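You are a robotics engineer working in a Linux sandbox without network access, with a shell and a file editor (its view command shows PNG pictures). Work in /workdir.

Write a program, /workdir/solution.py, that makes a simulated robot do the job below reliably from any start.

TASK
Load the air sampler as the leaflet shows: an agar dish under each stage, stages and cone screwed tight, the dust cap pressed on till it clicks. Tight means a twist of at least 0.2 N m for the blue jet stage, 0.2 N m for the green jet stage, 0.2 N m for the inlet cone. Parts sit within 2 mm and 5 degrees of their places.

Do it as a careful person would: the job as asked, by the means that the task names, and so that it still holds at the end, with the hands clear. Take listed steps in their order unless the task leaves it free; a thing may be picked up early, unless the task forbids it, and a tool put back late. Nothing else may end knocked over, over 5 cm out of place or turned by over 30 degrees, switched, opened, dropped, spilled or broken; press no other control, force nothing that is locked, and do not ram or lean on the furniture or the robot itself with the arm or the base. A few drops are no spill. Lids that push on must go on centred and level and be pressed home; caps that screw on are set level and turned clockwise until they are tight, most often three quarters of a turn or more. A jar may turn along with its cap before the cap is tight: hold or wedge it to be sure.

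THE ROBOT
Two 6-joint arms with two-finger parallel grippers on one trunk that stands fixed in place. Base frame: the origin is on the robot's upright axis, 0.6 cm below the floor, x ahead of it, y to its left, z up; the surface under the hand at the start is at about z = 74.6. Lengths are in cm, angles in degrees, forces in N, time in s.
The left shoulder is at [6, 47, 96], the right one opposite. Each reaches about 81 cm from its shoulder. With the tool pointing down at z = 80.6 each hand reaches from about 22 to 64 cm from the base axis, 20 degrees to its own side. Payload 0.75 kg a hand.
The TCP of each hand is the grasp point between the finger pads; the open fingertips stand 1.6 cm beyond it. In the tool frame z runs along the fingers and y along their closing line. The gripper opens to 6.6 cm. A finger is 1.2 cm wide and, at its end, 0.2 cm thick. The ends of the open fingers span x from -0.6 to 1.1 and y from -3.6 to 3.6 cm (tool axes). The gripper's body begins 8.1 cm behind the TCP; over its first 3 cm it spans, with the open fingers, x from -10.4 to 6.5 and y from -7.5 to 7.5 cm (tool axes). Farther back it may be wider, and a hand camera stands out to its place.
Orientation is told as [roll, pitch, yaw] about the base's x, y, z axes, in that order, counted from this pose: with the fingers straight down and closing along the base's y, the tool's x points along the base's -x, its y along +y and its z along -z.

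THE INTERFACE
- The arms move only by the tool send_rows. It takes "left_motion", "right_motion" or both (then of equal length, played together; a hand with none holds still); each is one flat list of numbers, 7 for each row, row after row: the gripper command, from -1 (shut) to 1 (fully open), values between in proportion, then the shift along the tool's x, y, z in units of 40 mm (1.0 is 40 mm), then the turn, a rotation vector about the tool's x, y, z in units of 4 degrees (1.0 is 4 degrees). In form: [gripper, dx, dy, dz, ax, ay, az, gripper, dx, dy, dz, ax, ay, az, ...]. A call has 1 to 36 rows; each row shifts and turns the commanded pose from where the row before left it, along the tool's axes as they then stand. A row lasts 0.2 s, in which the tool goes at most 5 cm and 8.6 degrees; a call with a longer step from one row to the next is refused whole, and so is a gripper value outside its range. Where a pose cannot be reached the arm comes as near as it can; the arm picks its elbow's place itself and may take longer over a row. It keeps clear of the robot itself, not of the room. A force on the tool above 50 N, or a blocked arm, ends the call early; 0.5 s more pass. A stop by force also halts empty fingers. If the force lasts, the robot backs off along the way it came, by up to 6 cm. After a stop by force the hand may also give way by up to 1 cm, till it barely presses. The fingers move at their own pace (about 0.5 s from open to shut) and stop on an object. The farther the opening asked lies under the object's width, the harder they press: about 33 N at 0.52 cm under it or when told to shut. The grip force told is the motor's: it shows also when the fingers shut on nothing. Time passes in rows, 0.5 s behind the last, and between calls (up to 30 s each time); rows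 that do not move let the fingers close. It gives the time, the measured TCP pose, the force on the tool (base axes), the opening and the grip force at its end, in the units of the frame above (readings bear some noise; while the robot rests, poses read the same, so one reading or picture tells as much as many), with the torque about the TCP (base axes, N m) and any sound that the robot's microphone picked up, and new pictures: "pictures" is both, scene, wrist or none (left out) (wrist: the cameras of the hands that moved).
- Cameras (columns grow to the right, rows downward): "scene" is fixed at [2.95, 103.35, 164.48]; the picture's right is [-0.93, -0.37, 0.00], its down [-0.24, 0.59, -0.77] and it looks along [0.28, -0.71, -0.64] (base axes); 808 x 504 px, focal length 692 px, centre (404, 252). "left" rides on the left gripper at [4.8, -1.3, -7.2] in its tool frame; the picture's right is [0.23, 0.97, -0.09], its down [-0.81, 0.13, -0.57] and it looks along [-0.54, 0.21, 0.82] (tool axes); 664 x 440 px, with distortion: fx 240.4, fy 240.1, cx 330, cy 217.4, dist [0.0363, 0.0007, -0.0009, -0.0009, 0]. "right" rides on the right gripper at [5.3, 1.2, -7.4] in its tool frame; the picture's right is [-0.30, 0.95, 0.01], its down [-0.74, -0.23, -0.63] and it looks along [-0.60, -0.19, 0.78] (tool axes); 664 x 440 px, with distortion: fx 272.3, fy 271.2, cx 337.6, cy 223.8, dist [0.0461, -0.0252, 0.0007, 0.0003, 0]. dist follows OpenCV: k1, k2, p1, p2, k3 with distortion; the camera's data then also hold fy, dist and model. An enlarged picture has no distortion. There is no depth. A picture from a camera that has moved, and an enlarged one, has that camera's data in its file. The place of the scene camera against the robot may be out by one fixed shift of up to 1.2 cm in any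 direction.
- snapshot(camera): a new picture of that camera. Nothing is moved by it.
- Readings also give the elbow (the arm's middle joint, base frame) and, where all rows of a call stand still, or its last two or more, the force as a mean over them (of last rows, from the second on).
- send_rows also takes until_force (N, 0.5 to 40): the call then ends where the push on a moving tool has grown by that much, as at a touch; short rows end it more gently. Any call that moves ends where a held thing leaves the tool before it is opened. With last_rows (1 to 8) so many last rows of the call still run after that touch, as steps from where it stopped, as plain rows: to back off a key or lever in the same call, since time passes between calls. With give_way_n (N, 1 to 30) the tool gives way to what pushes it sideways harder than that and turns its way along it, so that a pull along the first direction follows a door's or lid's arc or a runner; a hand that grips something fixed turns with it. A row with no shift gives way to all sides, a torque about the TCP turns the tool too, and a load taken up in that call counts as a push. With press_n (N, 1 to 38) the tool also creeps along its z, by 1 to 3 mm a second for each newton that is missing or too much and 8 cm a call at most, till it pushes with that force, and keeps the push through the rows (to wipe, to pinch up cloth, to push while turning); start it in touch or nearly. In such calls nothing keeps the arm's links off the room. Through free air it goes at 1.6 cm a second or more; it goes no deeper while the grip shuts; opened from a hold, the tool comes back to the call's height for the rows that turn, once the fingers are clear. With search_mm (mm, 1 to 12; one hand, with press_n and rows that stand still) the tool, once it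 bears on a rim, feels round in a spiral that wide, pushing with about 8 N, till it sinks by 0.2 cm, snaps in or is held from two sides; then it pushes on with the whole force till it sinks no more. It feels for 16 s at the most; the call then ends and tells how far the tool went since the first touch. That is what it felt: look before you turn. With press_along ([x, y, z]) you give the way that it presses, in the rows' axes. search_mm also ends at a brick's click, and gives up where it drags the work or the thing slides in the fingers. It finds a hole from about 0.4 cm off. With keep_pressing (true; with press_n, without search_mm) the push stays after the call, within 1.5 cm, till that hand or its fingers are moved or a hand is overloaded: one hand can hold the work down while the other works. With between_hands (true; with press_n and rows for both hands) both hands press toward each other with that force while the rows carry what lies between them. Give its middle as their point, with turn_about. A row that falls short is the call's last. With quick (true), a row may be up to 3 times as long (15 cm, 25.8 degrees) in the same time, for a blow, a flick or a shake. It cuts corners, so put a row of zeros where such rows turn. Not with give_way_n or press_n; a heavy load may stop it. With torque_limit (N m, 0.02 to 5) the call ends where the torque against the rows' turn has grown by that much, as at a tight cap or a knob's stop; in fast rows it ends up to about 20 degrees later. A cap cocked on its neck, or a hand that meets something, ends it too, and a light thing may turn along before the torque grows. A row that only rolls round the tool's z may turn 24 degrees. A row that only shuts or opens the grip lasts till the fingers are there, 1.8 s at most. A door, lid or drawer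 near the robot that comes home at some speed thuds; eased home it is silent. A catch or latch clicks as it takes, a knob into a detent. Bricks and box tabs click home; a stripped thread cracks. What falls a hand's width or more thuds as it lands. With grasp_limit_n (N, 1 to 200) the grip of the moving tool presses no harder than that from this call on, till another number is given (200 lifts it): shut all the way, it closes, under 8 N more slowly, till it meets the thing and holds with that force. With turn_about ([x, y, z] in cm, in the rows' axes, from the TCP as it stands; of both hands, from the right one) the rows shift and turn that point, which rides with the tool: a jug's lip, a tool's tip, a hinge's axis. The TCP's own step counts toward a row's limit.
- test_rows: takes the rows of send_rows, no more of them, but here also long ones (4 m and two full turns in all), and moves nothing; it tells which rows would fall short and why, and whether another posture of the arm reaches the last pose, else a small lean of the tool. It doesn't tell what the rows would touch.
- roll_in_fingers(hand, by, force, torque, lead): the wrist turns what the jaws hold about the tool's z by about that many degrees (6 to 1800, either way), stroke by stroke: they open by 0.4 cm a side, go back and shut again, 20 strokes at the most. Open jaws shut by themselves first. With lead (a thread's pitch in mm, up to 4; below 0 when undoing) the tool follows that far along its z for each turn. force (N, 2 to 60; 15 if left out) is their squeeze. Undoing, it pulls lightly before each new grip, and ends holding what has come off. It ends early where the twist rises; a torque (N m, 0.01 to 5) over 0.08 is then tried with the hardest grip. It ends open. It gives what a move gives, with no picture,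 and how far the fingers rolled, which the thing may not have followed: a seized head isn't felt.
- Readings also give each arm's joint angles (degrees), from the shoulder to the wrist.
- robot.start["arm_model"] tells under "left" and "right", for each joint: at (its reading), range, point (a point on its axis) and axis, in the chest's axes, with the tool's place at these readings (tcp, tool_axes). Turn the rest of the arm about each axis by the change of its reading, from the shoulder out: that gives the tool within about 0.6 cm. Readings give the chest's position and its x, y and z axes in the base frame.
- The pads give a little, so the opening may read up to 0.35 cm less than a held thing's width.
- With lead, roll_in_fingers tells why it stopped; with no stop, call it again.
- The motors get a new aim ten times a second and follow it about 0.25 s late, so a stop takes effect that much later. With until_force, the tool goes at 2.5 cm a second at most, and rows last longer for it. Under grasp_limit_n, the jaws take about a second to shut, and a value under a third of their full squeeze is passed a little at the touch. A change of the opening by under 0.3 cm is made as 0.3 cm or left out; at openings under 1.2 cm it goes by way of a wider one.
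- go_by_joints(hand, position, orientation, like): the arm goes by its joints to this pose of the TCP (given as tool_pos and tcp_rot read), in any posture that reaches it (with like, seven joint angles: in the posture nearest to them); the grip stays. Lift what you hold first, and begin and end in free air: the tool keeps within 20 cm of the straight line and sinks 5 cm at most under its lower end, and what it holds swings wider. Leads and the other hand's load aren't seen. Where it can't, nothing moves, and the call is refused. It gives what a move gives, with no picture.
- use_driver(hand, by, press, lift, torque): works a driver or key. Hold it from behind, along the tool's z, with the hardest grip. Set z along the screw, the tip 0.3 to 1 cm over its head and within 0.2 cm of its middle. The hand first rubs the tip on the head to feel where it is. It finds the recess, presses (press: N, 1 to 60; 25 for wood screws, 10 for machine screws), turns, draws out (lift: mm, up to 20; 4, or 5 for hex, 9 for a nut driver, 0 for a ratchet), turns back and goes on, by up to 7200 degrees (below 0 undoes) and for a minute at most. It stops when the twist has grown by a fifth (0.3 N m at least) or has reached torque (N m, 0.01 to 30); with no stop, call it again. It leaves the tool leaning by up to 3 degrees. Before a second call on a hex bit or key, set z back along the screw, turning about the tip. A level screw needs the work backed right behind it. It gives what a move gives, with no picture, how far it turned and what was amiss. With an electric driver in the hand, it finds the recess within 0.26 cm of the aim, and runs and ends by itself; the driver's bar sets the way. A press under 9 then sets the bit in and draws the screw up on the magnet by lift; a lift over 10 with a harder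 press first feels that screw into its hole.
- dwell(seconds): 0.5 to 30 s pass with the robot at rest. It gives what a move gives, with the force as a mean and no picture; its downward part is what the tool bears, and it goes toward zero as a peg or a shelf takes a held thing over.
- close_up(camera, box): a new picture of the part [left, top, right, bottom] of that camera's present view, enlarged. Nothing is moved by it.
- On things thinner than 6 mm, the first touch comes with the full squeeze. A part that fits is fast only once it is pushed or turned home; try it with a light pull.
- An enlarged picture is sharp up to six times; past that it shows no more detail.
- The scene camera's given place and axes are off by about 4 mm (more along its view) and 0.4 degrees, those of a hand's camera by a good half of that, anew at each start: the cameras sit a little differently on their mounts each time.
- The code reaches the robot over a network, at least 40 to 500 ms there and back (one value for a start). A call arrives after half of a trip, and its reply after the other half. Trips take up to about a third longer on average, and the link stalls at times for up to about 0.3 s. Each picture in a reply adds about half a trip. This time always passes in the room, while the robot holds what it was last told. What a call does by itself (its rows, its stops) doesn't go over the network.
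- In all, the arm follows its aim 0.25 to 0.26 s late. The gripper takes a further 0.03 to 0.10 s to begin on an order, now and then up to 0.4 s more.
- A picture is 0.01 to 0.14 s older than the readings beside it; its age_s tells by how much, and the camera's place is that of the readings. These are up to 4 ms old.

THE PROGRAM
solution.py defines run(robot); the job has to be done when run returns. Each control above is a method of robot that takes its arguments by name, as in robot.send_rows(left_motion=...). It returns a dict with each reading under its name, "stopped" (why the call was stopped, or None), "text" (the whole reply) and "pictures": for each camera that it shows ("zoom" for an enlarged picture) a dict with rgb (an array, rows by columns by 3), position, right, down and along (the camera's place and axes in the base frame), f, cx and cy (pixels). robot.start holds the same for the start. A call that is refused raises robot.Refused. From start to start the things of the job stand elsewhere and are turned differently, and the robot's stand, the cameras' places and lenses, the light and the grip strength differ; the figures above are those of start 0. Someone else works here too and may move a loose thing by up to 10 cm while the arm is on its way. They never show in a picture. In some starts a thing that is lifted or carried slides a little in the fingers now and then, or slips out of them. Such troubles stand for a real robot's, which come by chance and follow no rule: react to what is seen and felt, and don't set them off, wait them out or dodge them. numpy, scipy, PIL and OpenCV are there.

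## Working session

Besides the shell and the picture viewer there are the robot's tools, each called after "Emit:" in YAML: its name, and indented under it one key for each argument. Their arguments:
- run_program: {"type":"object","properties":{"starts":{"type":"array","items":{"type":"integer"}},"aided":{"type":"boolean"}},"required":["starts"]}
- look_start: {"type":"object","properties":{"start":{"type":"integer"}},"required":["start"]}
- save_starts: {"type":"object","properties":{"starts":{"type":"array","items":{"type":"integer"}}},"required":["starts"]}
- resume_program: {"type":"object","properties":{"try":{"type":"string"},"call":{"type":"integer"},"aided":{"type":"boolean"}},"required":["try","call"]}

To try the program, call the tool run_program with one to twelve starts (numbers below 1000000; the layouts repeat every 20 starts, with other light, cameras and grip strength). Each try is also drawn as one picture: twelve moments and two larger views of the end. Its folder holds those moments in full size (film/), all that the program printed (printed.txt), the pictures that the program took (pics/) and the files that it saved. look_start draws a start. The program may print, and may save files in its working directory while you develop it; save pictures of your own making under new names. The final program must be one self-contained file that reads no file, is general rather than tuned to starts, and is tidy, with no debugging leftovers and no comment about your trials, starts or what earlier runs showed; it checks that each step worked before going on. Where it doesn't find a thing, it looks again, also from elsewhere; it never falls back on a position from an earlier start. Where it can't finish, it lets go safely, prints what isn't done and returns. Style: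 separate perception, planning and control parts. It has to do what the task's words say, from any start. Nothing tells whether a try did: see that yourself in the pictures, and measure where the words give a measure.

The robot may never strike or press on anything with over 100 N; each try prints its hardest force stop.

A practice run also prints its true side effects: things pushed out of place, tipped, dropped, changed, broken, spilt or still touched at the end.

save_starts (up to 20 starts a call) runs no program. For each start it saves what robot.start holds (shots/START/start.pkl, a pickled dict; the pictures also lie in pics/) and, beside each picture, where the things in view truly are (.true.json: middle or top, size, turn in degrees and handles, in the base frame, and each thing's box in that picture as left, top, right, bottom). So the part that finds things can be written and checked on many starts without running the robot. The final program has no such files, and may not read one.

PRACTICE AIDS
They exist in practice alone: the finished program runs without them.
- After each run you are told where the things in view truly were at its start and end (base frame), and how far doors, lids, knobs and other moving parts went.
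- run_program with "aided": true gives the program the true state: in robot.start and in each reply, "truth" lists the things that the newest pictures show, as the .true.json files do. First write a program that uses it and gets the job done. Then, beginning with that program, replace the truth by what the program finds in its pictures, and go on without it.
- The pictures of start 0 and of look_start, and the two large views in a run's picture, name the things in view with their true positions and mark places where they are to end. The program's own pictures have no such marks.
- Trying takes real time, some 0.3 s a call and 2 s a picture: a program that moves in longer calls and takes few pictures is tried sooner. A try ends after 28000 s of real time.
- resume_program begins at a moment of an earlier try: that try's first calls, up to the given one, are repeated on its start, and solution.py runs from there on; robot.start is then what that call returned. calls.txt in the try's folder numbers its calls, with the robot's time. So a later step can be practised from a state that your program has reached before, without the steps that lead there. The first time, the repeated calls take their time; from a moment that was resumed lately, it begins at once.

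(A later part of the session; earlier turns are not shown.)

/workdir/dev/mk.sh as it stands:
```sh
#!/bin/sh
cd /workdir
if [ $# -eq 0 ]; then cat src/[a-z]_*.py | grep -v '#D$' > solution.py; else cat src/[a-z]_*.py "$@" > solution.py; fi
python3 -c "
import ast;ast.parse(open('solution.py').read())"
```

```bash
cd /workdir && cat src/d_plan.py src/e_control.py
```

```text
# ======================================================================================
# Planning: what is known of the bench, and poses and paths that keep clear of it
# ======================================================================================

@dataclass(eq=False)
class Thing:
    """A loose round thing on the bench."""
    body: Body
    tint: complex


class Bench:
    """What the cameras have shown so far."""

    def __init__(self, scene_camera):
        self.table, self.scale = 74.6, 1.0      # nominal until they are measured
        self.middle = scene_camera.on_level(scene_camera.centre, self.table)    # of the place of work
        self.heading = bearing(self.middle)     # from its front to its back
        self.things = []
        self.places = []                        # wherever a thing has been seen to stand
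        self.stack = []                         # the socket and the parts that are home on it, from the bottom up
        self.newcomer = None                    # the part on top of them that is not yet known to be home
        self.sampler = self.leaflet = None

    def spot(self, ahead, left):
        """A point of the bench top, by its steps from the middle of the place of work."""
        return np.r_[self.middle[:2], self.table] + turn(self.heading * Z) @ [ahead, left, 0]

    @property
    def base(self):
        """The body that the next part goes onto."""
        return [body for body in self.stack if body.shape is not DISH][-1]

    @property
    def shortfall(self):
        """The step from the newcomer's seat to where it is."""
        return self.newcomer.foot - self.base.seat_for(self.newcomer.shape).foot

    @property
    def tower(self):
        """The upper part of the stack as one body."""
        return self.base.joined_with(self.stack[-4:])

    def accept_newcomer(self):
        self.stack, self.newcomer = [*self.stack, self.base.seat_for(self.newcomer.shape)], None

    def enter(self, sightings):
        """Enters the things of one picture; of older entries, only the other parts are kept."""
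        seen = []
        for body, tint in sightings:
            same = [thing for thing in self.things
                    if thing.body.shape is body.shape and abs(thing.tint - tint) < 0.3 * abs(tint)]
            seen.append(Thing(body, max([tint, *(thing.tint for thing in same)], key=abs)))     # glare pales a colour
            self.things = [thing for thing in self.things
                           if thing not in same and flat_length(thing.body.foot - body.foot) > 4]
            self.places.append(body.foot)
        self.things += seen
        parts = self.named(list(PARTS)).values()
        self.things = [thing for thing in self.things if thing in seen or thing in parts]
        return seen

    def free_spots(self):
        """Spots with room for a part, amid the places where things have stood."""
        steps = (np.array([self.base.foot, *self.places]) - self.middle) @ turn(self.heading * Z)
        ranges = [np.arange(low, high + 1, 3) for low, high in zip(steps.min(0)[:2], steps.max(0)[:2])]
        spots = np.array([self.spot(*step) for step in grid(*ranges)])
        return spots[self.distance(spots + Z) > 5.5]

    def named(self, names):
        found = assign(names, [(thing.body.shape, thing.tint) for thing in self.things])
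        return {name: self.things[index] for name, index in found.items()}

    def without(self, thing):
        bench = copy.copy(self)
        bench.things = [other for other in self.things if other is not thing]
        return bench

    def when_due(self, name, names):
        """The bench as it will be when one part of this sequence is due, without that part."""
        bench = self
        for other, thing in self.named(names).items():
            bench = bench.without(thing)
            if other == name:
                break
            bench.stack = [*bench.stack, bench.base.seat_for(thing.body.shape)]
        return bench

    def could_be_loose(self, body):
        """Whether a body is a part that stands on the bench or on the housing, and not on the stack."""
        return body.shape is not SOCKET and -3 < body.foot[2] - self.table < 9 and flat_length(body.foot - self.base.foot) > 4

    def distance(self, points):
        """How far each point is from everything but the bench top."""
        obstacles = [thing.body for thing in self.things] + self.stack + [self.newcomer, self.sampler, self.leaflet]
        return np.min([np.full(len(points), 99.0)] + [o.distance(points) for o in obstacles if o], axis=0)


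@dataclass(frozen=True)
class Grasp:
    arm: "Arm"
    heading: float
    tilt: float
    cost: float = 0.0

    def at(self, point):
        return pinch_pose(point, self.heading, self.tilt)

    def drawn_back(self, pose, points):
        """A pose of this hand, drawn back as far as is needed to have some points well in its camera's view."""
        poses = [pose.shifted(-back * turn(self.heading * Z) @ X) for back in np.arange(0, 9, 0.5)]
        return next((p for p in poses if self.arm.mounted_camera.in_world(p).shows(points, 60).all()), poses[-1])


def opening_for(body):
    return min(2 * body.shape.grip_radius * body.scale + 1.3, FULL_OPENING)


@functools.cache
def hand_hull(opening):
    """Points on the fingers and on the gripper's body, in the tool's frame."""
    f = Fingers
    fingers = [(x, side * (opening / 2 + out), PINCH[2] - rise)
               for rise in np.arange(0, 9.5, 1.0) for side in (1, -1)
               for x in (f.TIP_BACK + f.BACK_SLOPE * rise, f.TIP_FRONT + f.FRONT_SLOPE * rise)
               for out in (f.INNER_SLOPE * rise, f.TIP_THICKNESS + f.OUTER_SLOPE * rise)]
    rail = itertools.product((-4, 0, 4), np.linspace(-7.5, 7.5, 7), (-8.1, -11.1))
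    camera = itertools.product((4, 6.5), (-3, 0, 3), (-7, -11.1))
    bracket = itertools.product((-7, -10.4, -14), (-3.5, 0, 3.5), (-8.1, -13))
    motor = itertools.product((-5, 0, 5), (-4, 0, 4), (-14, -17, -20))
    return np.array([*fingers, *rail, *camera, *bracket, *motor])


TILTS = (12, 18, 24, 28, 32, 36, 40, 44, 48)


def room_for(bench, linkage, q, load=None, opening=FULL_OPENING):
    """The least gap between an arm with its load and the things on the bench."""
    elbow, wrist, pose = linkage.chain(q)
    room = min(bench.distance(pose.to_world(hand_hull(opening))).min(),
               bench.distance(np.linspace(elbow, wrist, 8)).min() - 4)
    if load:
        load = load.in_world(pose)
        room = min(room, bench.distance(load.foot + disc(load.radius) @ frame(load.axis, X)[:2]).min())
    return room


def strain(linkage, pose):
    """How awkward a pose is for an arm; infinite if it is out of reach or near a singular posture."""
    q, spare = linkage.joints(pose), linkage.spare_reach(pose)
    within = (q > linkage.limits[:, 0] + 4).all() and (q < linkage.limits[:, 1] - 4).all()
    if spare < 1.3 or not within or q[4] < 14 or abs(q[3]) > 110:
        return np.inf
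    return 3 / spare + (25 / q[4]) ** 2 + (q[3] / 70) ** 2 + (q[5] / 150) ** 2


def within_reach(linkage, pose):
    return pose.shifted(unit(linkage.to_wrist(pose)) * min(linkage.spare_reach(pose) - 1.1, 0))


def straight_path(linkage, start, goal, pace):
    turned = np.linalg.norm(turn_vector(goal.axes @ start.axes.T))
    count = 1 + int(max(np.linalg.norm(goal.pos - start.pos), turned / 3) / pace)
    return [linkage.joints(start.toward(goal, (k + 1) / count)) for k in range(count)]


def arc_path(linkage, start, centre, first, last):
    """Joint angles that carry a pose round an upright axis, from one clockwise angle to another."""
    angles = np.linspace(first, last, 2 + int(abs(last - first) / 7))[1:]
    return [linkage.joints(start.turned(turn(-angle * Z), centre)) for angle in angles]


def route(bench, arm, goal):
    """Joint angles that lead up, over and down to a pose, no higher than is needed to pass clear."""
    linkage, start = arm.linkage, arm.pose
    lowest = max(min(start.pos[2], goal.pos[2]), bench.table + 5 + (arm.load.shape.grip_height if arm.load else 0))
    for level in np.arange(lowest, max(lowest, bench.table + 34) + 1, 1.5):
        up, down = (within_reach(linkage, p.shifted(max(level - p.pos[2], 0) * Z)) for p in (start, goal))
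        first, last = linkage.joints(up), linkage.joints(down)
        over = np.linspace(first, last, 2 + int((np.abs(last - first) / [3, 3, 5, 6, 6, 7]).max()))
        if all(room_for(bench, linkage, q, arm.load) > 2 and linkage.pose(q).pos[2] > lowest - 1 for q in over):
            break
    return [*straight_path(linkage, start, up, 1.5), *over[1:], *straight_path(linkage, down, goal, 1.5)]


def park_pose(arm):
    heading = 20 * np.sign(arm.linkage.shoulder[1])
    return pinch_pose(arm.linkage.shoulder + turn(heading * Z) @ [29, 0, 6], heading, 0)


def vantage(bench, arm, point, distance, swing=0):
    """A pose in which the camera sees a point from as steeply above as it can, clear of the fingers."""
    sight = arm.mounted_camera.eye + distance * turn(-15 * Y) @ Z
    for rise, tilt in itertools.product((0, 5, 10), range(0, 50, 5)):
        axes = pinch_pose(point, arm.bearing_of(point) + swing, tilt).axes
        pose = Pose(point - axes @ sight + rise * Z, axes)
        if strain(arm.linkage, pose) < 3 and room_for(bench, arm.linkage, arm.linkage.joints(pose)) > 3:
            return pose
    return None


def reading_pose(arm, leaflet):
    """A pose in which the camera sees the leaflet between the fingers."""
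    eye = leaflet.foot + turn(leaflet.heading * Z) @ [-46, 0, 35]
    squint = bearing(arm.mounted_camera.in_world(pinch_pose(eye, 0, 12)).axes[2])
    axes = pinch_pose(eye, leaflet.heading - squint, 12).axes
    return Pose(eye - axes @ arm.mounted_camera.eye, axes)


def carrying_pose(load, grasp, foot):
    """The pose, near to the grasp's, that holds a load upright with its foot at a point."""
    pose = grasp.at(foot)
    pose = pose.turned(turn_onto(load.in_world(pose).axis, Z), foot)
    return pose.shifted(foot - load.in_world(pose).foot)


def pressing_pose(grasp, point):
    """The pose that has the lower edge of the fingertips at a point."""
    pose = grasp.at(point)
    return pose.shifted((PINCH[0] - Fingers.TIP_FRONT) * pose.axes[:, 0])


def flanks(arm, pose, point):
    """The poses to which the waist alone takes a hand, a hand's width to either side of a point."""
    swing = np.degrees(10 / flat_length(point - arm.linkage.shoulder))
    return [pose.turned(turn(side * swing * Z), arm.linkage.shoulder) for side in (1, -1)]


def cheapest(options):
    return min((option for option in options if option and option.cost < np.inf), key=lambda o: o.cost, default=None)


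def grasp_at_tilt(bench, arm, body, tilt, least_room=0.6):
    """The best heading for a hand that comes down on a body from above with this tilt."""
    def option(swing):
        grasp = Grasp(arm, arm.bearing_of(body.foot) + swing, tilt)
        pose = grasp.at(body.grip_point)
        cost = max(strain(arm.linkage, pose), strain(arm.linkage, pose.shifted(5 * Z)))
        if cost == np.inf:
            return None
        room = room_for(bench, arm.linkage, arm.linkage.joints(pose), opening=opening_for(body))
        cost += ((tilt - 24) / 12) ** 2 + 25 * np.exp(-1.8 * room)
        return replace(grasp, cost=cost) if room > least_room else None

    return cheapest(map(option, range(-130, 131, 10)))


def mounting_cost(bench, arm, shape, tilt):
    seat = bench.base.seat_for(shape)
    grasp = Grasp(arm, arm.bearing_of(seat.foot), tilt)
    return strain(arm.linkage, grasp.at(seat.grip_point + turn(grasp.heading * Z) @ [1, 0, 4]))


def mounting_grasp(bench, arms, body):
    """The best grasp by which one arm can both take a body and put it on the stack."""
    options = []
    for arm, tilt in itertools.product(arms, TILTS):
        extra = mounting_cost(bench, arm, body.shape, tilt)
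        grasp = grasp_at_tilt(bench, arm, body, tilt) if extra < np.inf and tilt <= 40 else None
        options.append(grasp and replace(grasp, cost=grasp.cost + extra))
    return cheapest(options)


@dataclass(frozen=True)
class Relay:
    """A way to set a body down where it can be taken for mounting."""
    take: Grasp
    put: Grasp
    foot: np.ndarray
    cost: float


def plan_relay(bench, later, arms, body):
    """Plans a relay on the bench as it is now, for mounting on the bench as it will be later."""
    takes = [grasp_at_tilt(bench, arm, body, tilt, -0.6) for arm, tilt in itertools.product(arms, (0, *TILTS))]
    takes = sorted(filter(None, takes), key=lambda take: take.cost)[:4]
    spots, options = bench.free_spots(), []
    drawback = flat_length(spots - body.foot) / 40 + flat_length(spots) / 6 - np.minimum(bench.distance(spots + Z), 9)
    for spot in spots[np.argsort(drawback)]:
        there = Body(body.shape, spot, Z, body.scale)
        onward = mounting_grasp(later, arms, there)
        for take in takes if onward else ():
            put = grasp_at_tilt(bench, take.arm, there, take.tilt)
            if put:
                options.append(Relay(take, put, spot, take.cost + put.cost + onward.cost))
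        if len(options) >= 6 * len(takes):
            break
    return cheapest(options)


@dataclass(frozen=True)
class Stroke:
    """A grasp on a part of the stack, and how far the hand can turn clockwise from it."""
    grasp: Grasp
    sweep: float
    cost: float


def plan_stroke(bench, arms):
    """The way to turn the newcomer with the most upright hand and the fewest new grips."""
    body, bench, options = bench.newcomer, copy.copy(bench), []
    bench.newcomer, bench.stack = None, []
    for arm, tilt, sweep in itertools.product(arms, (0, 6, *TILTS), (60, 90, 120, 150, 200)):
        headings = arm.bearing_of(body.foot) + np.linspace(0.5, -0.5, 7) * sweep
        poses = [pinch_pose(body.grip_point + rise * Z, heading, tilt) for heading in headings for rise in (0, 2)]
        cost = max(strain(arm.linkage, pose) for pose in poses) + tilt / 6 + 300 / sweep
        if cost < np.inf and min(room_for(bench, arm.linkage, arm.linkage.joints(pose)) for pose in poses) > 1:
            options.append(Stroke(Grasp(arm, headings[0], tilt), sweep, cost))
    return cheapest(options)


# ======================================================================================
# Control: the link to the robot, and arms that make up for their joints' friction
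# ======================================================================================

class Mishap(Exception):
    """A step went wrong; another attempt may mend it."""


class Link:
    """Passes calls to the robot and keeps its newest readings."""

    def __init__(self, robot):
        self.robot = robot
        self.readings = dict(robot.start)
        self.snaps = 0

    def call(self, name, **arguments):
        try:
            reply = getattr(self.robot, name)(**arguments)
        except self.robot.Refused as refusal:
            raise Mishap(f"the robot refused a call: {refusal}") from refusal
        self.readings.update(reply)
        self.snaps += bool(re.search("heard:.*(snap|click)", reply["text"]))
        return reply


class Friction:
    """How far each joint stays behind its aim, moving up or down; learnt as the arm moves."""
    LEARNING_RATE = np.array([0.3, 0.6, 0.35, 0.15, 0.25, 0.15])

    def __init__(self, linkage):
        self.linkage = linkage
        self.learnt = np.zeros((2, 6))

    def bounds(self, q):
        stretch = flat_length(self.linkage.chain(q)[1] - self.linkage.shoulder) / 50
        rising = [-0.16, -1.7 + 1.3 * stretch, -0.5, -0.08, -0.05, -0.15]
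        falling = [0.16, -0.55 + 2.6 * stretch, 0.45, 0.08, 0.3, 0.15]
        return np.array([rising, falling]) + self.learnt

    def lag(self, q, senses):
        """Joint angles less their aims; a sense of zero leaves a joint in the middle of its play."""
        rising, falling = self.bounds(q)
        return (rising + falling) / 2 + senses * (rising - falling) / 2

    def learn(self, q, aim, senses):
        miss = np.clip(q - aim - self.lag(q, senses), -0.8, 0.8) * self.LEARNING_RATE
        self.learnt[0] += miss * np.select([senses > 0, senses < 0], [1, 0.5])
        self.learnt[1] += miss * np.select([senses < 0, senses > 0], [1, 0.5])


class Arm:
    """One arm with its gripper and its camera."""
    ROW_SHIFT, ROW_TURN, ROWS_PER_CALL = 4.0, 4.0, 36
    LEAST_MOVE = np.array([0.035, 0.04, 0.07, 0.08, 0.08, 0.3])
    SOFTNESS = np.array([0.2, 0.28, 0.15, 0.3, 0.3, 0])       # degrees for each N m
    NUDGE = np.array([0, 0, 0, 0, 0, 2.5])      # a small roll makes the motors take up a tiny change of aim

    def __init__(self, link, side):
        start = link.robot.start
        self.link, self.side = link, side
        self.motors = Linkage(start["arm_model"][side], start["chest position"])     # as read and commanded
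        self.linkage = Linkage(start["arm_model"][side], start["chest position"])    # as set right by the camera
        self.friction = Friction(self.motors)
        self.aim = self.read_pose
        self.asked_opening = FULL_OPENING
        self.load = None            # the body in the fingers, in the tool's frame
        self.mounted_camera = Camera.of(start["pictures"][side]).in_tool(self.read_pose)

    def reading(self, name):
        return np.array(self.link.readings[f"{self.side}_{name}"], float)

    @property
    def read_pose(self):
        rotation = Rotation.from_euler("xyz", self.reading("tcp_rot"), degrees=True).as_matrix()
        return Pose(self.reading("tool_pos"), rotation @ TOOL_DOWN)

    @property
    def joints(self):
        return self.motors.joints(self.read_pose)

    @property
    def pose(self):
        return self.linkage.pose(self.joints)

    @property
    def opening(self):
        return float(self.reading("gripper_width"))

    @property
    def twist(self):
        """The torque against a clockwise turn, from the wrist's roll, which has the least friction of all joints."""
        return -self.reading("ft_torque") @ self.read_pose.axes[:, 2]

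    @property
    def fingers(self):
        return Fingers(self.pose, self.opening)

    @property
    def camera(self):
        return self.mounted_camera.in_world(self.pose)

    def holds(self, body):
        return abs(self.opening - 2 * body.shape.grip_radius * body.scale) < 0.45

    def bearing_of(self, point):
        return bearing(point - self.linkage.shoulder)

    def view(self, box=None):
        """An enlarged part of the camera's picture, or the whole of it."""
        box = box or [0, 0, *self.camera.size.tolist()]
        picture = self.link.call("close_up", camera=self.side, box=box)["pictures"]["zoom"]
        return View(picture["rgb"], replace(Camera.of(picture), eye=self.camera.eye, axes=self.camera.axes))

    def calibrate_camera(self):
        """Finds where the camera sits against the fingertips; tells whether that worked."""
        pose = self.pose
        shift, quality = fit_fingers(self.view(self.camera.box_round(pose.to_world(PINCH), 4.2)), self.fingers)
        if quality > 0.8:
            self.mounted_camera = replace(self.mounted_camera, eye=self.mounted_camera.eye - shift @ pose.axes)
        return quality > 0.8

    def correct(self, bodies=(), rotation=np.eye(3), step=np.zeros(3)):
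        """Turns the hand's assumed pose about the wrist and shifts it, and with it bodies that were seen from it."""
        seen = [body.in_tool(self.pose) for body in bodies]
        self.linkage = self.linkage.corrected(self.joints, rotation, step)
        return [body.in_world(self.pose) for body in seen]

    def level_by(self, upright):
        """Corrects the hand's pose by a body seen just now that stands upright; returns that body."""
        return self.correct([upright], turn_onto(upright.axis, Z))[0]

    def triangulate(self, looks):
        """Corrects the hand's pose by two looks at an upright body, between which only the waist has turned.

        Each look is the joint angles and the body in the tool's frame. Returns the body at the
        size and distance that the parallax gives.
        """
        for _ in range(4):
            poses = [self.linkage.pose(q) for q, _ in looks]
            first, second = (body.in_world(pose) for (_, body), pose in zip(looks, poses))
            eyes = np.array([pose.to_world(self.mounted_camera.eye) for pose in poses])
            travelled = eyes[1] - eyes[0]
            apparent = travelled + first.top - second.top
            self.correct(rotation=frame(unit(travelled), Z).T @ frame(unit(apparent), first.axis + second.axis))
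        ratio = np.linalg.norm(travelled) / np.linalg.norm(apparent)
        return Body(second.shape, eyes[1] + ratio * (second.foot - eyes[1]), Z, ratio * second.scale)

    def send(self, aims, **options):
        """Plays a row for each aim, or more rows where a step is too long."""
        steps = []
        for start, aim in zip([self.aim, *aims], aims):
            count = 1 + int(max(np.linalg.norm(aim.pos - start.pos) / 4.8,
                                np.linalg.norm(turn_vector(start.axes.T @ aim.axes)) / 8.2))
            steps += [start.toward(aim, (k + 1) / count) for k in range(count)]
        while steps:
            batch, steps = steps[:self.ROWS_PER_CALL], steps[self.ROWS_PER_CALL:]
            rows = [[2 * self.asked_opening / FULL_OPENING - 1, *(start.to_tool(step.pos) / self.ROW_SHIFT),
                     *(turn_vector(start.axes.T @ step.axes) / self.ROW_TURN)]
                    for start, step in zip([self.aim, *batch], batch)]
            reply = self.link.call("send_rows", **{f"{self.side}_motion": np.ravel(rows).tolist()}, **options)
            self.aim = self.read_pose if reply["stopped"] else batch[-1]
            if reply["stopped"]:
                raise Mishap(reply["stopped"])

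    def follow(self, path, free=True, nudge=False, **options):
        """Moves through a list of joint angles, with each aim set ahead by its joint's lag."""
        path = np.array([self.joints, *path])
        steps = np.diff(path, axis=0)
        senses = np.sign(steps) * (np.abs(steps).sum(0) > self.LEAST_MOVE)
        aims = [q - self.friction.lag(q, sense) for q, sense in zip(path, [0.7 * senses[0], *senses])]
        last = aims.pop()
        aims += [last + nudge * self.NUDGE, last, last]
        self.send([self.motors.pose(aim) for aim in aims], **options)
        if free:
            self.friction.learn(self.joints, last, senses[-1])

    def glide(self, goal, pace=1.0, **options):
        """Moves the tool along a straight line, `pace` cm in a row."""
        self.follow(straight_path(self.linkage, self.pose, within_reach(self.linkage, goal), pace), **options)

    def settle(self, goal, sideways=0.06, upward=0.1, tries=8):
        """Moves to a pose and corrects until the readings agree with it."""
        for attempt in range(tries):
            pose = self.pose
            miss = goal.to_world(PINCH) - pose.to_world(PINCH)
            askew = np.linalg.norm(turn_vector(goal.axes @ pose.axes.T))
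            if max(flat_length(miss) / sideways, abs(miss[2]) / upward, askew) < 1 + attempt / tries:
                return
            self.glide(goal, 0.6, nudge=True)

    def resting_aim(self, q, force=np.zeros(3)):
        """The aim that keeps the joints in the middle of their play while the fingertips exert a force."""
        return self.motors.pose(q - self.friction.lag(q, 0) + self.SOFTNESS * self.motors.torques(q, force))

    def set_fingers(self, opening, force=FULL_GRIP, rows=4):
        self.asked_opening = min(opening, FULL_OPENING)
        self.send([self.resting_aim(self.joints)] * rows, grasp_limit_n=force)
```

```bash
cd /workdir && cat src/f_job.py
```

```text
# ======================================================================================
# The job
# ======================================================================================

class Stuck(Exception):
    """The job can't be finished."""


def require(value, complaint):
    if not value:
        raise Mishap(complaint)
    return value


def look(arm, guess, doubt, blockers=(), least=0.57):
    """Where the arm's camera sees a body that should be near a guess, or None."""
    box = arm.camera.box_round(guess.middle, guess.radius + doubt.across + 0.8)
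    if box is None:
        return None
    match = fit_body(arm.view(box), guess, doubt, (arm.fingers, *blockers))
    surprise = min(angle_between(match.body.axis, guess.axis) / 40, 0.15)
    return match.body if match.quality > least + surprise else None


class Crew:
    """The two arms at the bench; one works while the other is parked."""

    def __init__(self, robot):
        self.link = Link(robot)
        self.arms = [Arm(self.link, "left"), Arm(self.link, "right")]
        self.bench = Bench(Camera.of(robot.start["pictures"]["scene"]))
        self.parked = set()

    def park(self, arm):
        if arm not in self.parked:
            arm.follow(route(self.bench, arm, park_pose(arm)))
            self.parked.add(arm)

    def travel(self, arm, goal, opening=FULL_OPENING):
        self.park(self.arms[arm is self.arms[0]])
        self.parked.discard(arm)
        arm.asked_opening = 0 if arm.load else opening
        arm.follow(route(self.bench, arm, within_reach(arm.linkage, goal)))

    def nearest_arm(self, point):
        return min(self.arms, key=lambda arm: flat_length(point[:2] - arm.linkage.shoulder[:2]))

    def take_bearings(self, arm, landmark, doubt):
        """Sets an arm's pose right by a look at a part of the stack; tells whether that was seen."""
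        seen = look(arm, landmark, doubt)
        if seen:
            arm.correct(step=landmark.top - arm.level_by(seen).top)
        return seen is not None

    def come_over(self, grasp, landmark, height):
        """Brings an empty hand over a part of the stack, and sets its pose right there."""
        for rise, swing in ((0, 0), (3, 0), (1, 20), (1, -20)):
            turned = replace(grasp, heading=grasp.heading + swing)
            self.travel(grasp.arm, turned.drawn_back(turned.at(landmark.top + (height + rise) * Z), landmark.middle))
            if self.take_bearings(grasp.arm, landmark, Doubt(3.2, 2.5, 5)):
                return
            if swing:
                grasp.arm.linkage = grasp.arm.motors
        raise Mishap("the sampler is not in sight")


class Surveyor:
    """Finds the sampler, the leaflet and the parts with the hands' cameras."""
    STEPS = [(ahead, side * left) for ahead, left in ((-6, 14), (8, 26), (10, 4), (-20, 8), (-8, 42), (20, 30), (-22, 30))
             for side in (1, -1)]
    SWINGS = (0, 35, -35)

    def __init__(self, crew):
        self.crew, self.bench = crew, crew.bench

    @property
    def spots(self):
        return [self.bench.spot(*step) for step in self.STEPS]

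    def look_down(self, arm, spot, swing):
        """Takes a camera over a spot of the bench; tells whether the hand can get there."""
        pose = vantage(self.bench, arm, np.r_[spot[:2], self.bench.table], 36, swing)
        if pose:
            self.crew.travel(arm, pose)
        return pose is not None

    def sightings(self, arm, wide, spot, reach):
        """Takes a closer look at each circle near a spot; yields the bodies with their tints."""
        bench, eye = self.bench, arm.camera.eye
        grey = np.median(wide.rgb[:len(wide.rgb) // 3], axis=(0, 1))
        blockers, known = [b for b in (arm.fingers, bench.sampler) if b], list(bench.stack)
        for middle in find_circles(wide, np.r_[spot[:2], bench.table], reach):
            box, sight = arm.camera.box_round(middle, 6.5), np.linspace(middle, eye, 80)
            explained = any(body.distance(sight).min() < 0 for body in known)
            if box and not explained and not (bench.leaflet and bench.leaflet.hides(middle, eye)):
                found = identify(arm.view(box), middle, bench.scale, blockers, grey)
                if found:
                    known.append(found[0])
                    yield found

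    def measure(self, arm, socket):
        """The socket at its true size and place, from a look from either side."""
        pose, looks = require(vantage(self.bench, arm, socket.top, 22), "the sampler is out of reach"), []
        for flank in flanks(arm, pose, socket.foot):
            self.crew.travel(arm, flank)
            socket = arm.level_by(require(look(arm, socket, Doubt(3, 2.5, 4), least=0.5), "the sampler is not in sight"))
            looks.append((arm.joints, socket.in_tool(arm.pose)))
        socket = arm.triangulate(looks)
        require(abs(socket.scale - 1) < 0.15, "the two looks at the sampler disagree")
        return socket

    def find_sampler(self):
        """Finds the sampler; its socket tells the size of the parts and the height of the bench."""
        bench = self.bench
        for swing, spot in itertools.product(self.SWINGS, self.spots):
            arm = self.crew.nearest_arm(spot)
            if not self.look_down(arm, spot, swing):
                continue
            wide = arm.view()
            socket = next((body for body, _ in self.sightings(arm, wide, spot, 20) if body.shape is SOCKET), None)
            if socket:
                heading = fit_housing(wide, socket).heading
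                socket = self.measure(arm, arm.level_by(socket))
                bench.sampler, bench.stack = Sampler(socket, heading), [socket]
                bench.scale, bench.table = socket.scale, socket.at(-Sampler.HEIGHT)[2]
                bench.middle, bench.heading = socket.foot, heading
                return
        raise Stuck("the sampler was not found")

    def read_order(self):
        """The names of the parts in the order that the leaflet shows."""
        bench = self.bench
        for left, swing in ((0, 0), (9, 0), (-9, 0), (18, 0), (-18, 0), (12, 30), (-12, -30)):
            leaflet = Leaflet(bench.spot(22, left), bench.heading + swing, 1.0)
            for _ in range(2):
                arm = self.crew.nearest_arm(leaflet.foot)
                self.crew.travel(arm, reading_pose(arm, leaflet))
                view = arm.view(arm.camera.box_round(leaflet.at(np.array([0, Leaflet.HEIGHT / 2])), 22))
                leaflet, quality = find_leaflet(view, leaflet)
                if quality < 0.5:
                    break
                order = read_leaflet(view, leaflet)
                if order:
                    bench.leaflet, bench.heading = leaflet, leaflet.heading
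                    return order
        raise Stuck("the leaflet could not be read")

    def scan(self, spot, reach, swing):
        """Enters what stands near a spot in the bench's list; returns those things."""
        arm, bench = self.crew.nearest_arm(spot), self.bench
        if not self.look_down(arm, spot, swing):
            return []
        levelled = flat_length(spot[:2] - bench.base.foot[:2]) < 20 and self.crew.take_bearings(arm, bench.tower, Doubt(4, 3, 5))
        seen = list(self.sightings(arm, arm.view(), spot, reach))
        bodies = [body for body, _ in seen]
        if bodies and not levelled:
            bodies = arm.correct(bodies, turn_onto(np.median([body.axis for body in bodies], axis=0), Z))
        return bench.enter([(replace(body, axis=Z), tint) for body, (_, tint) in zip(bodies, seen)
                            if bench.could_be_loose(body)])

    def search(self, names, first_spots=()):
        """Looks from one place after another until all these parts are known."""
        for swing, spot in itertools.product(self.SWINGS, (*first_spots, *self.spots)):
            if len(self.bench.named(names)) == len(names):
                return
            self.scan(spot, 24, swing)
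        raise Stuck(f"not found: {', '.join(name for name in names if name not in self.bench.named(names))}")

    def locate(self, name, names):
        """Looks afresh at one of these parts and at what stands round it."""
        spots = []
        for swing in 2 * self.SWINGS:
            self.search(names, spots)
            stale = self.bench.named(names)[name]
            spots = [stale.body.foot]
            seen = self.scan(spots[0], 15, swing)
            self.bench.things = self.bench.without(stale).things
            thing = self.bench.named(names).get(name)
            if thing in seen:
                return thing
        raise Mishap("it is not where it was seen")


class Carrier:
    """Takes single parts and puts them on the stack or on the bench."""

    def __init__(self, crew):
        self.crew, self.bench = crew, crew.bench
        self.grasp = self.thing = None      # how and from where the latest part was taken

    def close_on(self, grasp, body, force):
        """Brings the open fingers from just above down round a body and shuts them; returns the body."""
        arm = grasp.arm
        arm.settle(grasp.at(body.top + 0.8 * Z), 0.3, 0.3)
        body = require(look(arm, body, Doubt(0.9, 0.8, 3), [self.bench.sampler]), "the part is not under the hand")
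        arm.settle(grasp.at(body.top + 0.4 * Z), 0.08, 0.2)
        arm.glide(grasp.at(body.grip_point), 0.3, nudge=True)
        arm.settle(grasp.at(body.grip_point), 0.12, 0.1, tries=4)
        arm.set_fingers(0, force, rows=8)
        require(arm.holds(body), "the fingers missed the part")
        return body

    def check_load(self, arm):
        """Sees how the load lies in the fingers."""
        guess = arm.load.in_world(arm.pose)
        seen = look(arm, guess, Doubt(0.8, 0.8, 8)) or look(arm, guess, Doubt(1.5, 1.5, 25), least=0.5)
        arm.load = require(arm.holds(arm.load) and seen, "the part is not in the fingers").in_tool(arm.pose)

    def lift(self, grasp, body, force):
        arm = grasp.arm
        arm.load = self.close_on(grasp, body, force).in_tool(arm.pose)
        self.crew.link.snaps = 0
        self.bench.things, self.bench.newcomer = self.bench.without(self.thing).things, None
        arm.glide(arm.pose.shifted(2.5 * Z), 0.6)
        self.check_load(arm)

    def take(self, grasp, thing, force):
        arm, body = grasp.arm, thing.body
        self.grasp, self.thing = grasp, thing
        self.crew.travel(arm, grasp.drawn_back(grasp.at(body.top + 4.5 * Z), body.middle), opening_for(body))
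        thing.body = arm.level_by(require(look(arm, body, Doubt(3, 2, 5), [self.bench.sampler]), "the part has moved"))
        self.lift(grasp, thing.body, force)

    def let_go(self, arm):
        arm.set_fingers(opening_for(arm.load) if arm.load else FULL_OPENING)
        arm.load = None
        arm.glide(arm.pose.shifted(2 * Z), 0.6)

    def leave_on_bench(self, foot):
        """Enters the latest part where it should now be looked for."""
        self.thing.body = replace(self.thing.body, foot=np.r_[foot[:2], self.bench.table])
        self.bench.things.append(self.thing)

    def release(self, arm):
        """Opens the hand, and enters its load where it was last."""
        bench, load = self.bench, arm.load.in_world(arm.pose)
        if flat_length(load.foot - bench.base.foot) < 4:
            bench.newcomer = bench.base.seat_for(load.shape)
        else:
            self.leave_on_bench(load.foot)
        self.let_go(arm)

    def set_down(self, grasp, foot):
        """Lowers the load until the bench bears it."""
        arm = grasp.arm
        self.crew.travel(arm, carrying_pose(arm.load, grasp, foot + 2.5 * Z))
        for height in np.arange(1.2, -2.5, -0.4):
            arm.glide(carrying_pose(arm.load, grasp, foot + height * Z), 0.3, free=height > 1, nudge=True)
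            st(arm, 'down', foot + height * Z)  #D
            if arm.load.in_world(arm.pose).foot[2] > foot[2] + height + 0.45:
                break
        self.release(arm)

    def at_stack(self, grasp):
        return replace(grasp, heading=grasp.arm.bearing_of(self.bench.base.foot))

    def bring(self, grasp, thing, force):
        """Takes a part and holds it over the stack, where the empty hand has taken its bearings before."""
        arm, bench = grasp.arm, self.bench
        self.crew.come_over(self.at_stack(grasp), bench.tower, 3.5)
        linkage_at_stack = arm.linkage
        self.take(grasp, thing, force)
        arm.linkage = linkage_at_stack
        self.crew.travel(arm, carrying_pose(arm.load, self.at_stack(grasp), bench.stack[-1].top + 2.3 * Z))

    def line_up(self, grasp, offset):
        """Brings the load from over the stack to just over the rim that it goes onto."""
        arm, bench, rim = grasp.arm, self.bench, self.bench.base.top
        self.check_load(arm)
        seen = look(arm, bench.tower, Doubt(0.7, 0.5, 1), [arm.load.in_world(arm.pose)], 0.5)
        if seen:
            arm.correct(step=rim - seen.top)
        note('direct', seen and seen.top - rim)  #D
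        if bench.stack[-1].shape is DISH:
            arm.settle(carrying_pose(arm.load, grasp, bench.stack[-1].top + 0.4 * Z), 0.12, 0.25)
        arm.settle(carrying_pose(arm.load, grasp, rim + offset + 0.28 * Z), 0.04, 0.14, tries=12)
        st(arm, 'above', rim)  #D

    def lower(self, arm):
        """Lowers the load straight down to its seat; tells whether it got there without catching on the rim."""
        start, foot, sink = arm.pose, arm.load.in_world(arm.pose).foot, arm.load.shape.sink
        for depth in np.linspace(0, sink, 2 + int(sink)) + 0.1:
            level = self.bench.base.top[2] - depth
            arm.glide(start.shifted((level - foot[2]) * Z), 0.2, free=False, nudge=True)
            self.check_load(arm)
            load = arm.load.in_world(arm.pose)
            st(arm, 'lower', self.bench.base.top)  #D
            if load.foot[2] > level + 0.68 or angle_between(load.axis, Z) > 3:
                return False
        return True

    def put_on_stack(self):
        """Puts the load from over the stack onto its seat; where it catches, tries again against its lean."""
        grasp, arm, offset = self.at_stack(self.grasp), self.grasp.arm, np.zeros(3)
        for _ in range(4):
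            self.line_up(grasp, offset)
            if self.lower(arm):
                return self.release(arm)
            print('CAUGHT')  #D
            offset = 0.7 * offset - 0.08 * unit(arm.load.in_world(arm.pose).axis * [1, 1, 0])
            arm.glide(arm.pose.shifted(1.5 * Z), 0.4, free=False)
            arm.glide(carrying_pose(arm.load, grasp, self.bench.stack[-1].top + 2.3 * Z), 0.6)
        raise Mishap("it does not go on")

    def attend(self, grasp):
        """Brings a hand over the newcomer, to work on it from now on."""
        self.grasp = grasp
        self.crew.come_over(grasp, self.bench.newcomer, 2.5)

    def sits_true(self):
        """Looks at the newcomer; tells whether it is level, centred and down on its seat or thread."""
        arm, bench = self.grasp.arm, self.bench
        seat = bench.base.seat_for(bench.newcomer.shape)
        for height, doubt in ((1.5, Doubt(0.6, 0.8, 5)), (4, Doubt(2.4, 1.5, 15))):
            grasp = self.at_stack(self.grasp)
            arm.settle(grasp.drawn_back(grasp.at(seat.top + height * Z), seat.middle), 1, 1)
            body = look(arm, seat, doubt)
            if body and body.foot[2] > seat.foot[2] - 1.2:
                bench.newcomer = body
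                note('inspect', bench.shortfall, np.degrees(body.axis[:2])); truth(arm)  #D
                return np.linalg.norm(bench.shortfall) < 0.6 and angle_between(body.axis, Z) < 2.2
        bench.newcomer = None
        self.leave_on_bench(seat.foot)
        raise Mishap("it is not on the sampler")

    def free_hands(self):
        """Puts back what is still held, and lifts the open hands."""
        for arm in set(self.crew.arms) - self.crew.parked:
            if not arm.load:
                self.let_go(arm)
            elif arm.holds(arm.load):
                self.set_down(self.grasp, self.thing.body.foot)
            else:
                self.release(arm)


class Fastener:
    """Screws the newcomer tight or presses it home."""
    TIGHT = 0.26        # N m: what is asked, and a margin for the wrist's own friction
    AMPLE = 0.48        # N m
    LEAD = 0.2          # cm for each turn of a thread
    NEAR = 0.14         # cm: a part that is seen less far above its seat may be home
    PUSH = 36           # N

    def __init__(self, crew, carrier):
        self.crew, self.bench, self.carrier = crew, crew.bench, carrier

    def turn_on(self, stroke):
        """Turns the gripped newcomer, near its seat in short steps; returns the hand's turn and the greatest twist."""
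        arm, bench = stroke.grasp.arm, self.bench
        start, twists = arm.pose.shifted(-0.1 * Z), []
        slack = 360 * (bench.shortfall[2] - self.NEAR) / self.LEAD
        angles = [angle for angle in range(0, stroke.sweep, 5) if angle > slack or angle % 50 == 0] + [stroke.sweep]
        for first, last in zip(angles, angles[1:]):
            arm.follow(arc_path(arm.linkage, start, bench.newcomer.foot, first, last), free=False)
            twists.append(arm.twist)
            if arm.twist > self.AMPLE:
                break
        print('#   twists', (100 * np.array(twists)).round().astype(int), 'dz %.2f' % (arm.pose.pos - start.pos)[2], arm.opening, arm.reading('grasp_force'))  #D
        return angles[len(twists)], max(twists)

    def swing_back(self, stroke, angle):
        """Lets go of the newcomer after a turn by this angle, and goes back over it."""
        arm, body = stroke.grasp.arm, self.bench.newcomer
        above = stroke.grasp.at(body.top + 0.8 * Z)
        arm.set_fingers(FULL_OPENING)
        arm.follow([*straight_path(arm.linkage, arm.pose, above.turned(turn(-angle * Z), body.foot), 0.5),
                    *arc_path(arm.linkage, above, body.foot, angle, 0)])

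    def screw_tight(self, force):
        """Turns stroke by stroke, until a new grip meets ample twist at once or only slides round the tight part."""
        bench = self.bench
        stroke = require(plan_stroke(bench, self.crew.arms), "no hand can turn it")
        note('stroke', stroke.grasp.arm.side, stroke.grasp.tilt, stroke.sweep)  #D
        self.carrier.attend(stroke.grasp)
        level, slid, most = np.inf, 0, 0        # where it has last sunk to; the turn and the greatest twist since then
        for _ in range(4 + 1000 // stroke.sweep):
            grip = force if bench.shortfall[2] > self.NEAR and most < self.TIGHT else FULL_GRIP
            bench.newcomer = self.carrier.close_on(stroke.grasp, bench.newcomer, grip)
            note('turned', bench.shortfall); truth(stroke.grasp.arm)  #D
            if bench.shortfall[2] < level - self.LEAD / 4:
                level, slid, most = bench.shortfall[2], 0, 0
            angle, twist = self.turn_on(stroke)
            self.swing_back(stroke, angle)
            firm = angle <= 20 and twist > self.AMPLE and bench.shortfall[2] < self.NEAR
            if firm or slid >= 240 and most > self.TIGHT:
                truth(stroke.grasp.arm)  #D
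                return
            slid, most = slid + angle, max(most, twist)
        raise Mishap("it does not get tight")

    def press_home(self):
        """Pushes the newcomer down with the fingertips, ever harder, until it has clicked."""
        bench, link = self.bench, self.crew.link
        grasp = self.carrier.at_stack(require(plan_stroke(bench, self.crew.arms), "no hand can press it").grasp)
        arm, touch = grasp.arm, pressing_pose(grasp, bench.newcomer.top)
        note('press', arm.side, grasp.tilt, bench.shortfall)  #D
        self.carrier.attend(grasp)
        arm.set_fingers(1.3, rows=5)
        arm.settle(touch.shifted(0.4 * Z), 0.1, 0.2)
        arm.glide(touch.shifted(-0.1 * Z), 0.2, free=False, nudge=True)
        joints, snaps = arm.joints, link.snaps
        for force in range(6, self.PUSH + 15, 3):
            arm.send([arm.resting_aim(joints, -force * Z)] * 3)
            note('  depth', force, arm.pose.to_world(PINCH) - touch.to_world(PINCH), arm.reading("wrist_force").round())  #D
            if link.snaps > snaps or arm.reading("wrist_force")[2] > self.PUSH:
                break
        arm.glide(touch.shifted(1.5 * Z), 0.6, free=False)
        arm.set_fingers(FULL_OPENING)
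        require(self.carrier.sits_true(), "it does not sit true")
        require(link.snaps, "it has not clicked")


class Job:
    ATTEMPTS = 6

    def __init__(self, robot):
        self.crew = Crew(robot)
        self.bench, self.arms = self.crew.bench, self.crew.arms
        self.surveyor, self.carrier = Surveyor(self.crew), Carrier(self.crew)
        self.fastener = Fastener(self.crew, self.carrier)
        self.to_do = list(PARTS)

    def do(self):
        for arm in self.arms:
            calibrated = arm.calibrate_camera()
            self.crew.park(arm)
            if not calibrated:
                note('calib failed', arm.side)  #D
                arm.calibrate_camera()
        self.persist("sampler", self.surveyor.find_sampler)
        note('gauge', self.bench.scale * 100, self.bench.table)  #D
        self.to_do = self.persist("leaflet", self.surveyor.read_order)
        self.persist("parts", self.surveyor.search, self.to_do)
        report(self)  #D
        for name in self.to_do:
            thing = self.bench.named(self.to_do).get(name)
            if thing and not mounting_grasp(self.bench.when_due(name, self.to_do), self.arms, thing.body):
                self.persist(name, self.relay, name)
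        while self.to_do:
            name = self.to_do[0]
            NAME[0] = name  #D
            self.persist(name, self.mount, name)
            self.bench.accept_newcomer()
            self.to_do.pop(0)

    def persist(self, subject, step, *details):
        """Tries a step until it works, with free hands for each new attempt."""
        for attempt in range(self.ATTEMPTS):
            try:
                if attempt:
                    self.carrier.free_hands()
                return step(*details)
            except Mishap as mishap:
                print(f"{subject}: {mishap}")
        raise Stuck(f"trouble with the {subject}")

    def relay(self, name):
        """Moves a part to where a hand can take it for mounting."""
        thing = self.surveyor.locate(name, self.to_do)
        later = self.bench.when_due(name, self.to_do)
        relay = require(plan_relay(self.bench.without(thing), later, self.arms, thing.body), "there is no room to take it")
        note('RELAY', name, relay.take.arm.side, relay.take.tilt, relay.take.heading, relay.foot, relay.cost)  #D
        self.carrier.take(relay.take, thing, PARTS[name].grip_force)
        self.carrier.set_down(relay.put, relay.foot)

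    def fetch(self, name):
        thing = self.surveyor.locate(name, self.to_do)
        grasp = mounting_grasp(self.bench.without(thing), self.arms, thing.body)
        if not grasp:
            self.relay(name)
            raise Mishap("it had to be moved first")
        note('MOUNT', name, grasp.arm.side, grasp.tilt, grasp.heading, grasp.cost)  #D
        self.carrier.bring(grasp, thing, PARTS[name].grip_force)

    def place(self, name):
        """Gets a part to sit true on top of the stack."""
        carrier = self.carrier
        if not self.bench.newcomer:
            self.fetch(name)
            carrier.put_on_stack()
        if not carrier.sits_true():
            print('RESEAT')  #D
            carrier.lift(carrier.at_stack(carrier.grasp), self.bench.newcomer, PARTS[name].grip_force)
            carrier.put_on_stack()
            require(carrier.sits_true(), "it does not sit true")

    def mount(self, name):
        self.place(name)
        if PARTS[name].shape is CAP:
            self.fastener.press_home()
        elif PARTS[name].shape is not DISH:
            self.fastener.screw_tight(PARTS[name].grip_force)

    def clear_hands(self):
        self.carrier.free_hands()
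        for arm in self.arms:
            self.crew.park(arm)


def run(robot):
    job = Job(robot)
    try:
        job.do()
    except (Stuck, Mishap) as trouble:
        print(f"Stopped: {trouble}.")
    try:
        job.persist("hands", job.clear_hands)
    except Stuck:
        print("The hands could not be cleared.")
    print(f"Not done: {', '.join(job.to_do)}." if job.to_do else "The sampler is loaded.")
```

```bash
cd /workdir && sh dev/mk.sh dev/hooks.py && nproc && free -g | head -2 && df -h /workdir | tail -1 && du -sh runs
```

```text
2
               total        used        free      shared  buff/cache   available
Mem:               3           0           3           0           0           3
/dev/vda        252G  4.3G   77G   6% /
2.8G	runs
```

Emit:
run_program:
  starts: [105,108,111,117,118,104]
  aided: true

```text
start 105: the program ran to its end; ended at 1265 s after 785 calls; force stops 0; side effects: none; picture: runs/020_start105/film.png
truly, at the start (base frame, cm): red agar dish middle [58.4, 7.7, 74.2], turned 68.0 degrees; yellow agar dish middle [54.9, 14.7, 74.2], turned 130.0 degrees; brown agar dish middle [38.3, 25.0, 74.2], turned 2.0 degrees; blue jet stage middle [40.2, -5.5, 75.3], turned -130.0 degrees; green jet stage middle [56.5, -22.7, 75.3], turned -7.0 degrees; inlet cone middle [33.1, 14.0, 76.2], turned 138.0 degrees; orange dust cap middle [45.0, 30.8, 74.3], turned -58.0 degrees; leaflet middle [77.0, 12.6, 87.7], turned -85.0 degrees
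truly, at the end (base frame, cm): blue jet stage middle [44.4, 14.2, 82.0], turned 92.0 degrees; green jet stage middle [44.4, 14.2, 84.8], turned 164.0 degrees; inlet cone middle [44.4, 14.2, 88.5], turned -72.0 degrees; orange dust cap middle [44.4, 14.2, 90.9], turned -151.0 degrees; crusted electrode middle [54.7, -82.3, 74.3], turned -77.0 degrees
#233 yellow agar dish: stopped in row 18 (left hand): the held thing left the tool; the commanded pose is now the measured one
#308 CAUGHT
#321 CAUGHT
#335 CAUGHT
#785 The sampler is loaded.

start 108: the program ran to its end; ended at 539 s after 272 calls; force stops 0; side effects: none; picture: runs/020_start108/film.png
truly, at the start (base frame, cm): brown agar dish middle [59.1, 22.1, 74.5], turned 16.0 degrees; yellow agar dish middle [61.2, 39.0, 74.5], turned -160.0 degrees; red agar dish middle [52.7, -2.8, 74.5], turned 133.0 degrees; blue jet stage middle [61.0, -22.7, 75.6], turned -121.0 degrees; green jet stage middle [36.5, -21.4, 75.6], turned -170.0 degrees; inlet cone middle [61.2, 9.9, 76.5], turned 86.0 degrees; orange dust cap middle [37.2, 4.0, 74.7], turned 70.0 degrees
truly, at the end (base frame, cm): yellow agar dish middle [61.2, 39.0, 74.5], turned -160.0 degrees; red agar dish middle [52.7, -2.8, 74.5], turned 133.0 degrees; blue jet stage middle [46.0, 9.8, 82.2], turned -35.0 degrees; green jet stage middle [36.5, -21.4, 75.6], turned -170.0 degrees; inlet cone middle [61.2, 9.9, 76.5], turned 86.0 degrees; orange dust cap middle [37.2, 4.0, 74.7], turned 70.0 degrees; crusted electrode middle [47.9, -87.2, 74.7], turned -82.0 degrees
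#195 blue jet stage: stopped in row 4 (left hand): the held thing left the tool; the commanded pose is now the measured one
#202 RESEAT
#211 blue jet stage: the fingers missed the part
#216 RESEAT
#227 blue jet stage: stopped in row 6 (left hand): the held thing left the tool; the commanded pose is now the measured one
#232 RESEAT
#241 blue jet stage: stopped in row 5 (left hand): the held thing left the tool; the commanded pose is now the measured one
#246 RESEAT
#256 blue jet stage: stopped in row 5 (left hand): the held thing left the tool; the commanded pose is now the measured one
#261 RESEAT
#269 blue jet stage: the fingers missed the part
#269 Stopped: trouble with the blue jet stage.
#272 Not done: blue jet stage, yellow agar dish, green jet stage, red agar dish, inlet cone, dust cap.

start 111: the program ran to its end; ended at 1615 s after 711 calls; force stops 0; side effects: none; picture: runs/020_start111/film.png
truly, at the start (base frame, cm): brown agar dish middle [61.3, 18.6, 75.1], turned 67.0 degrees; yellow agar dish middle [31.6, 9.9, 75.1], turned 53.0 degrees; red agar dish middle [47.7, 12.2, 75.1], turned 77.0 degrees; blue jet stage middle [41.2, -5.3, 76.2], turned -92.0 degrees; green jet stage middle [59.7, -29.3, 76.2], turned 53.0 degrees; inlet cone middle [51.3, -18.4, 77.1], turned 50.0 degrees; orange dust cap middle [49.5, -38.7, 75.2], turned 81.0 degrees
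truly, at the end (base frame, cm): brown agar dish middle [54.9, -6.4, 82.1], turned 134.0 degrees; yellow agar dish middle [55.0, -6.4, 84.8], turned 30.0 degrees; red agar dish middle [25.2, -12.2, 75.1], turned -14.0 degrees; blue jet stage middle [54.9, -6.4, 82.7], turned 89.0 degrees; green jet stage middle [54.9, -6.4, 85.4], turned -161.0 degrees; inlet cone middle [51.3, -18.4, 77.1], turned 50.0 degrees; orange dust cap middle [49.5, -38.7, 75.2], turned 81.0 degrees
#337 CAUGHT
#540 red agar dish: the fingers missed the part
#571 red agar dish: the fingers missed the part
#612 red agar dish: the fingers missed the part
#659 red agar dish: the part is not under the hand
solution.py:687: RuntimeWarning: overflow encountered in square
  nearness = 1 / (1 + (rectify(view, above).gaps / 1.3) ** 2)
#711 CRASH g_nans = np.isnan(arr[-1, ...])
                                  ~~~^^^^^^^^^
IndexError: index -1 is out of bounds for axis 0 with size 0

start 117: the program ran to its end; ended at 1170 s after 638 calls; force stops 0; side effects: none; picture: runs/020_start117/film.png
truly, at the start (base frame, cm): brown agar dish middle [43.8, -37.3, 74.1], turned -85.0 degrees; yellow agar dish middle [53.8, 21.8, 74.1], turned -29.0 degrees; red agar dish middle [56.7, -9.7, 74.1], turned -36.0 degrees; blue jet stage middle [52.2, -37.6, 75.1], turned 29.0 degrees; green jet stage middle [60.0, -20.4, 75.1], turned -50.0 degrees; inlet cone middle [44.2, -29.9, 76.0], turned -90.0 degrees; orange dust cap middle [59.0, 29.5, 74.2], turned -25.0 degrees
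truly, at the end (base frame, cm): blue jet stage middle [44.6, -9.5, 81.5], turned -118.0 degrees; green jet stage middle [44.6, -9.5, 84.1], turned -140.0 degrees; inlet cone middle [44.6, -9.5, 87.6], turned 92.0 degrees; orange dust cap middle [44.6, -9.5, 89.8], turned -133.0 degrees
#638 The sampler is loaded.

start 118: the program ran to its end; ended at 1905 s after 1063 calls; force stops 0; side effects: none; picture: runs/020_start118/film.png
truly, at the start (base frame, cm): brown agar dish middle [47.2, 36.9, 74.4], turned -141.0 degrees; yellow agar dish middle [27.1, -17.9, 74.4], turned -83.0 degrees; red agar dish middle [53.6, 19.2, 74.4], turned -20.0 degrees; blue jet stage middle [38.4, -19.9, 75.5], turned -94.0 degrees; green jet stage middle [51.1, -28.8, 75.5], turned 176.0 degrees; inlet cone middle [56.1, -12.5, 76.5], turned -128.0 degrees; orange dust cap middle [60.4, 10.1, 74.5], turned -151.0 degrees
truly, at the end (base frame, cm): blue jet stage middle [47.8, -0.4, 82.1], turned -88.0 degrees; green jet stage middle [47.8, -0.4, 84.9], turned -149.0 degrees; inlet cone middle [47.8, -0.4, 88.6], turned -63.0 degrees; orange dust cap middle [47.8, -0.4, 90.9], turned -153.0 degrees
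#586 inlet cone: stopped in row 7 (right hand): the held thing left the tool; the commanded pose is now the measured one
#845 inlet cone: stopped in row 3 (right hand): the held thing left the tool; the commanded pose is now the measured one
#1001 CAUGHT
#1019 CAUGHT
#1063 The sampler is loaded.

start 104: the program ran to its end; ended at 1279 s after 540 calls; force stops 0; side effects: none; picture: runs/020_start104/film.png
truly, at the start (base frame, cm): red agar dish middle [40.2, 10.3, 74.8], turned -14.0 degrees; brown agar dish middle [45.7, -41.3, 74.8], turned -135.0 degrees; yellow agar dish middle [46.9, 21.8, 74.8], turned 7.0 degrees; blue jet stage middle [53.0, -5.5, 75.8], turned -17.0 degrees; green jet stage middle [26.6, -38.8, 75.8], turned 146.0 degrees; inlet cone middle [51.7, -21.7, 76.7], turned 147.0 degrees; orange dust cap middle [30.2, -2.7, 74.9], turned 144.0 degrees
truly, at the end (base frame, cm): red agar dish middle [44.1, -7.3, 81.5], turned -10.0 degrees; brown agar dish middle [44.1, -7.3, 84.1], turned -7.0 degrees; yellow agar dish middle [46.9, 21.8, 74.8], turned 7.0 degrees; blue jet stage middle [44.0, -7.3, 82.1], turned -120.0 degrees; green jet stage middle [19.2, -37.2, 77.1], turned 88.0 degrees; inlet cone middle [51.7, -21.7, 76.7], turned 147.0 degrees; orange dust cap middle [30.2, -2.7, 74.9], turned 144.0 degrees
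#113 red agar dish: stopped in row 4 (right hand): the held thing left the tool; the commanded pose is now the measured one
#118 RESEAT
#353 green jet stage: stopped in row 9 (right hand): the held thing left the tool; the commanded pose is now the measured one
#537 Stopped: not found: green jet stage.
#540 Not done: green jet stage, yellow agar dish, inlet cone, dust cap.
```

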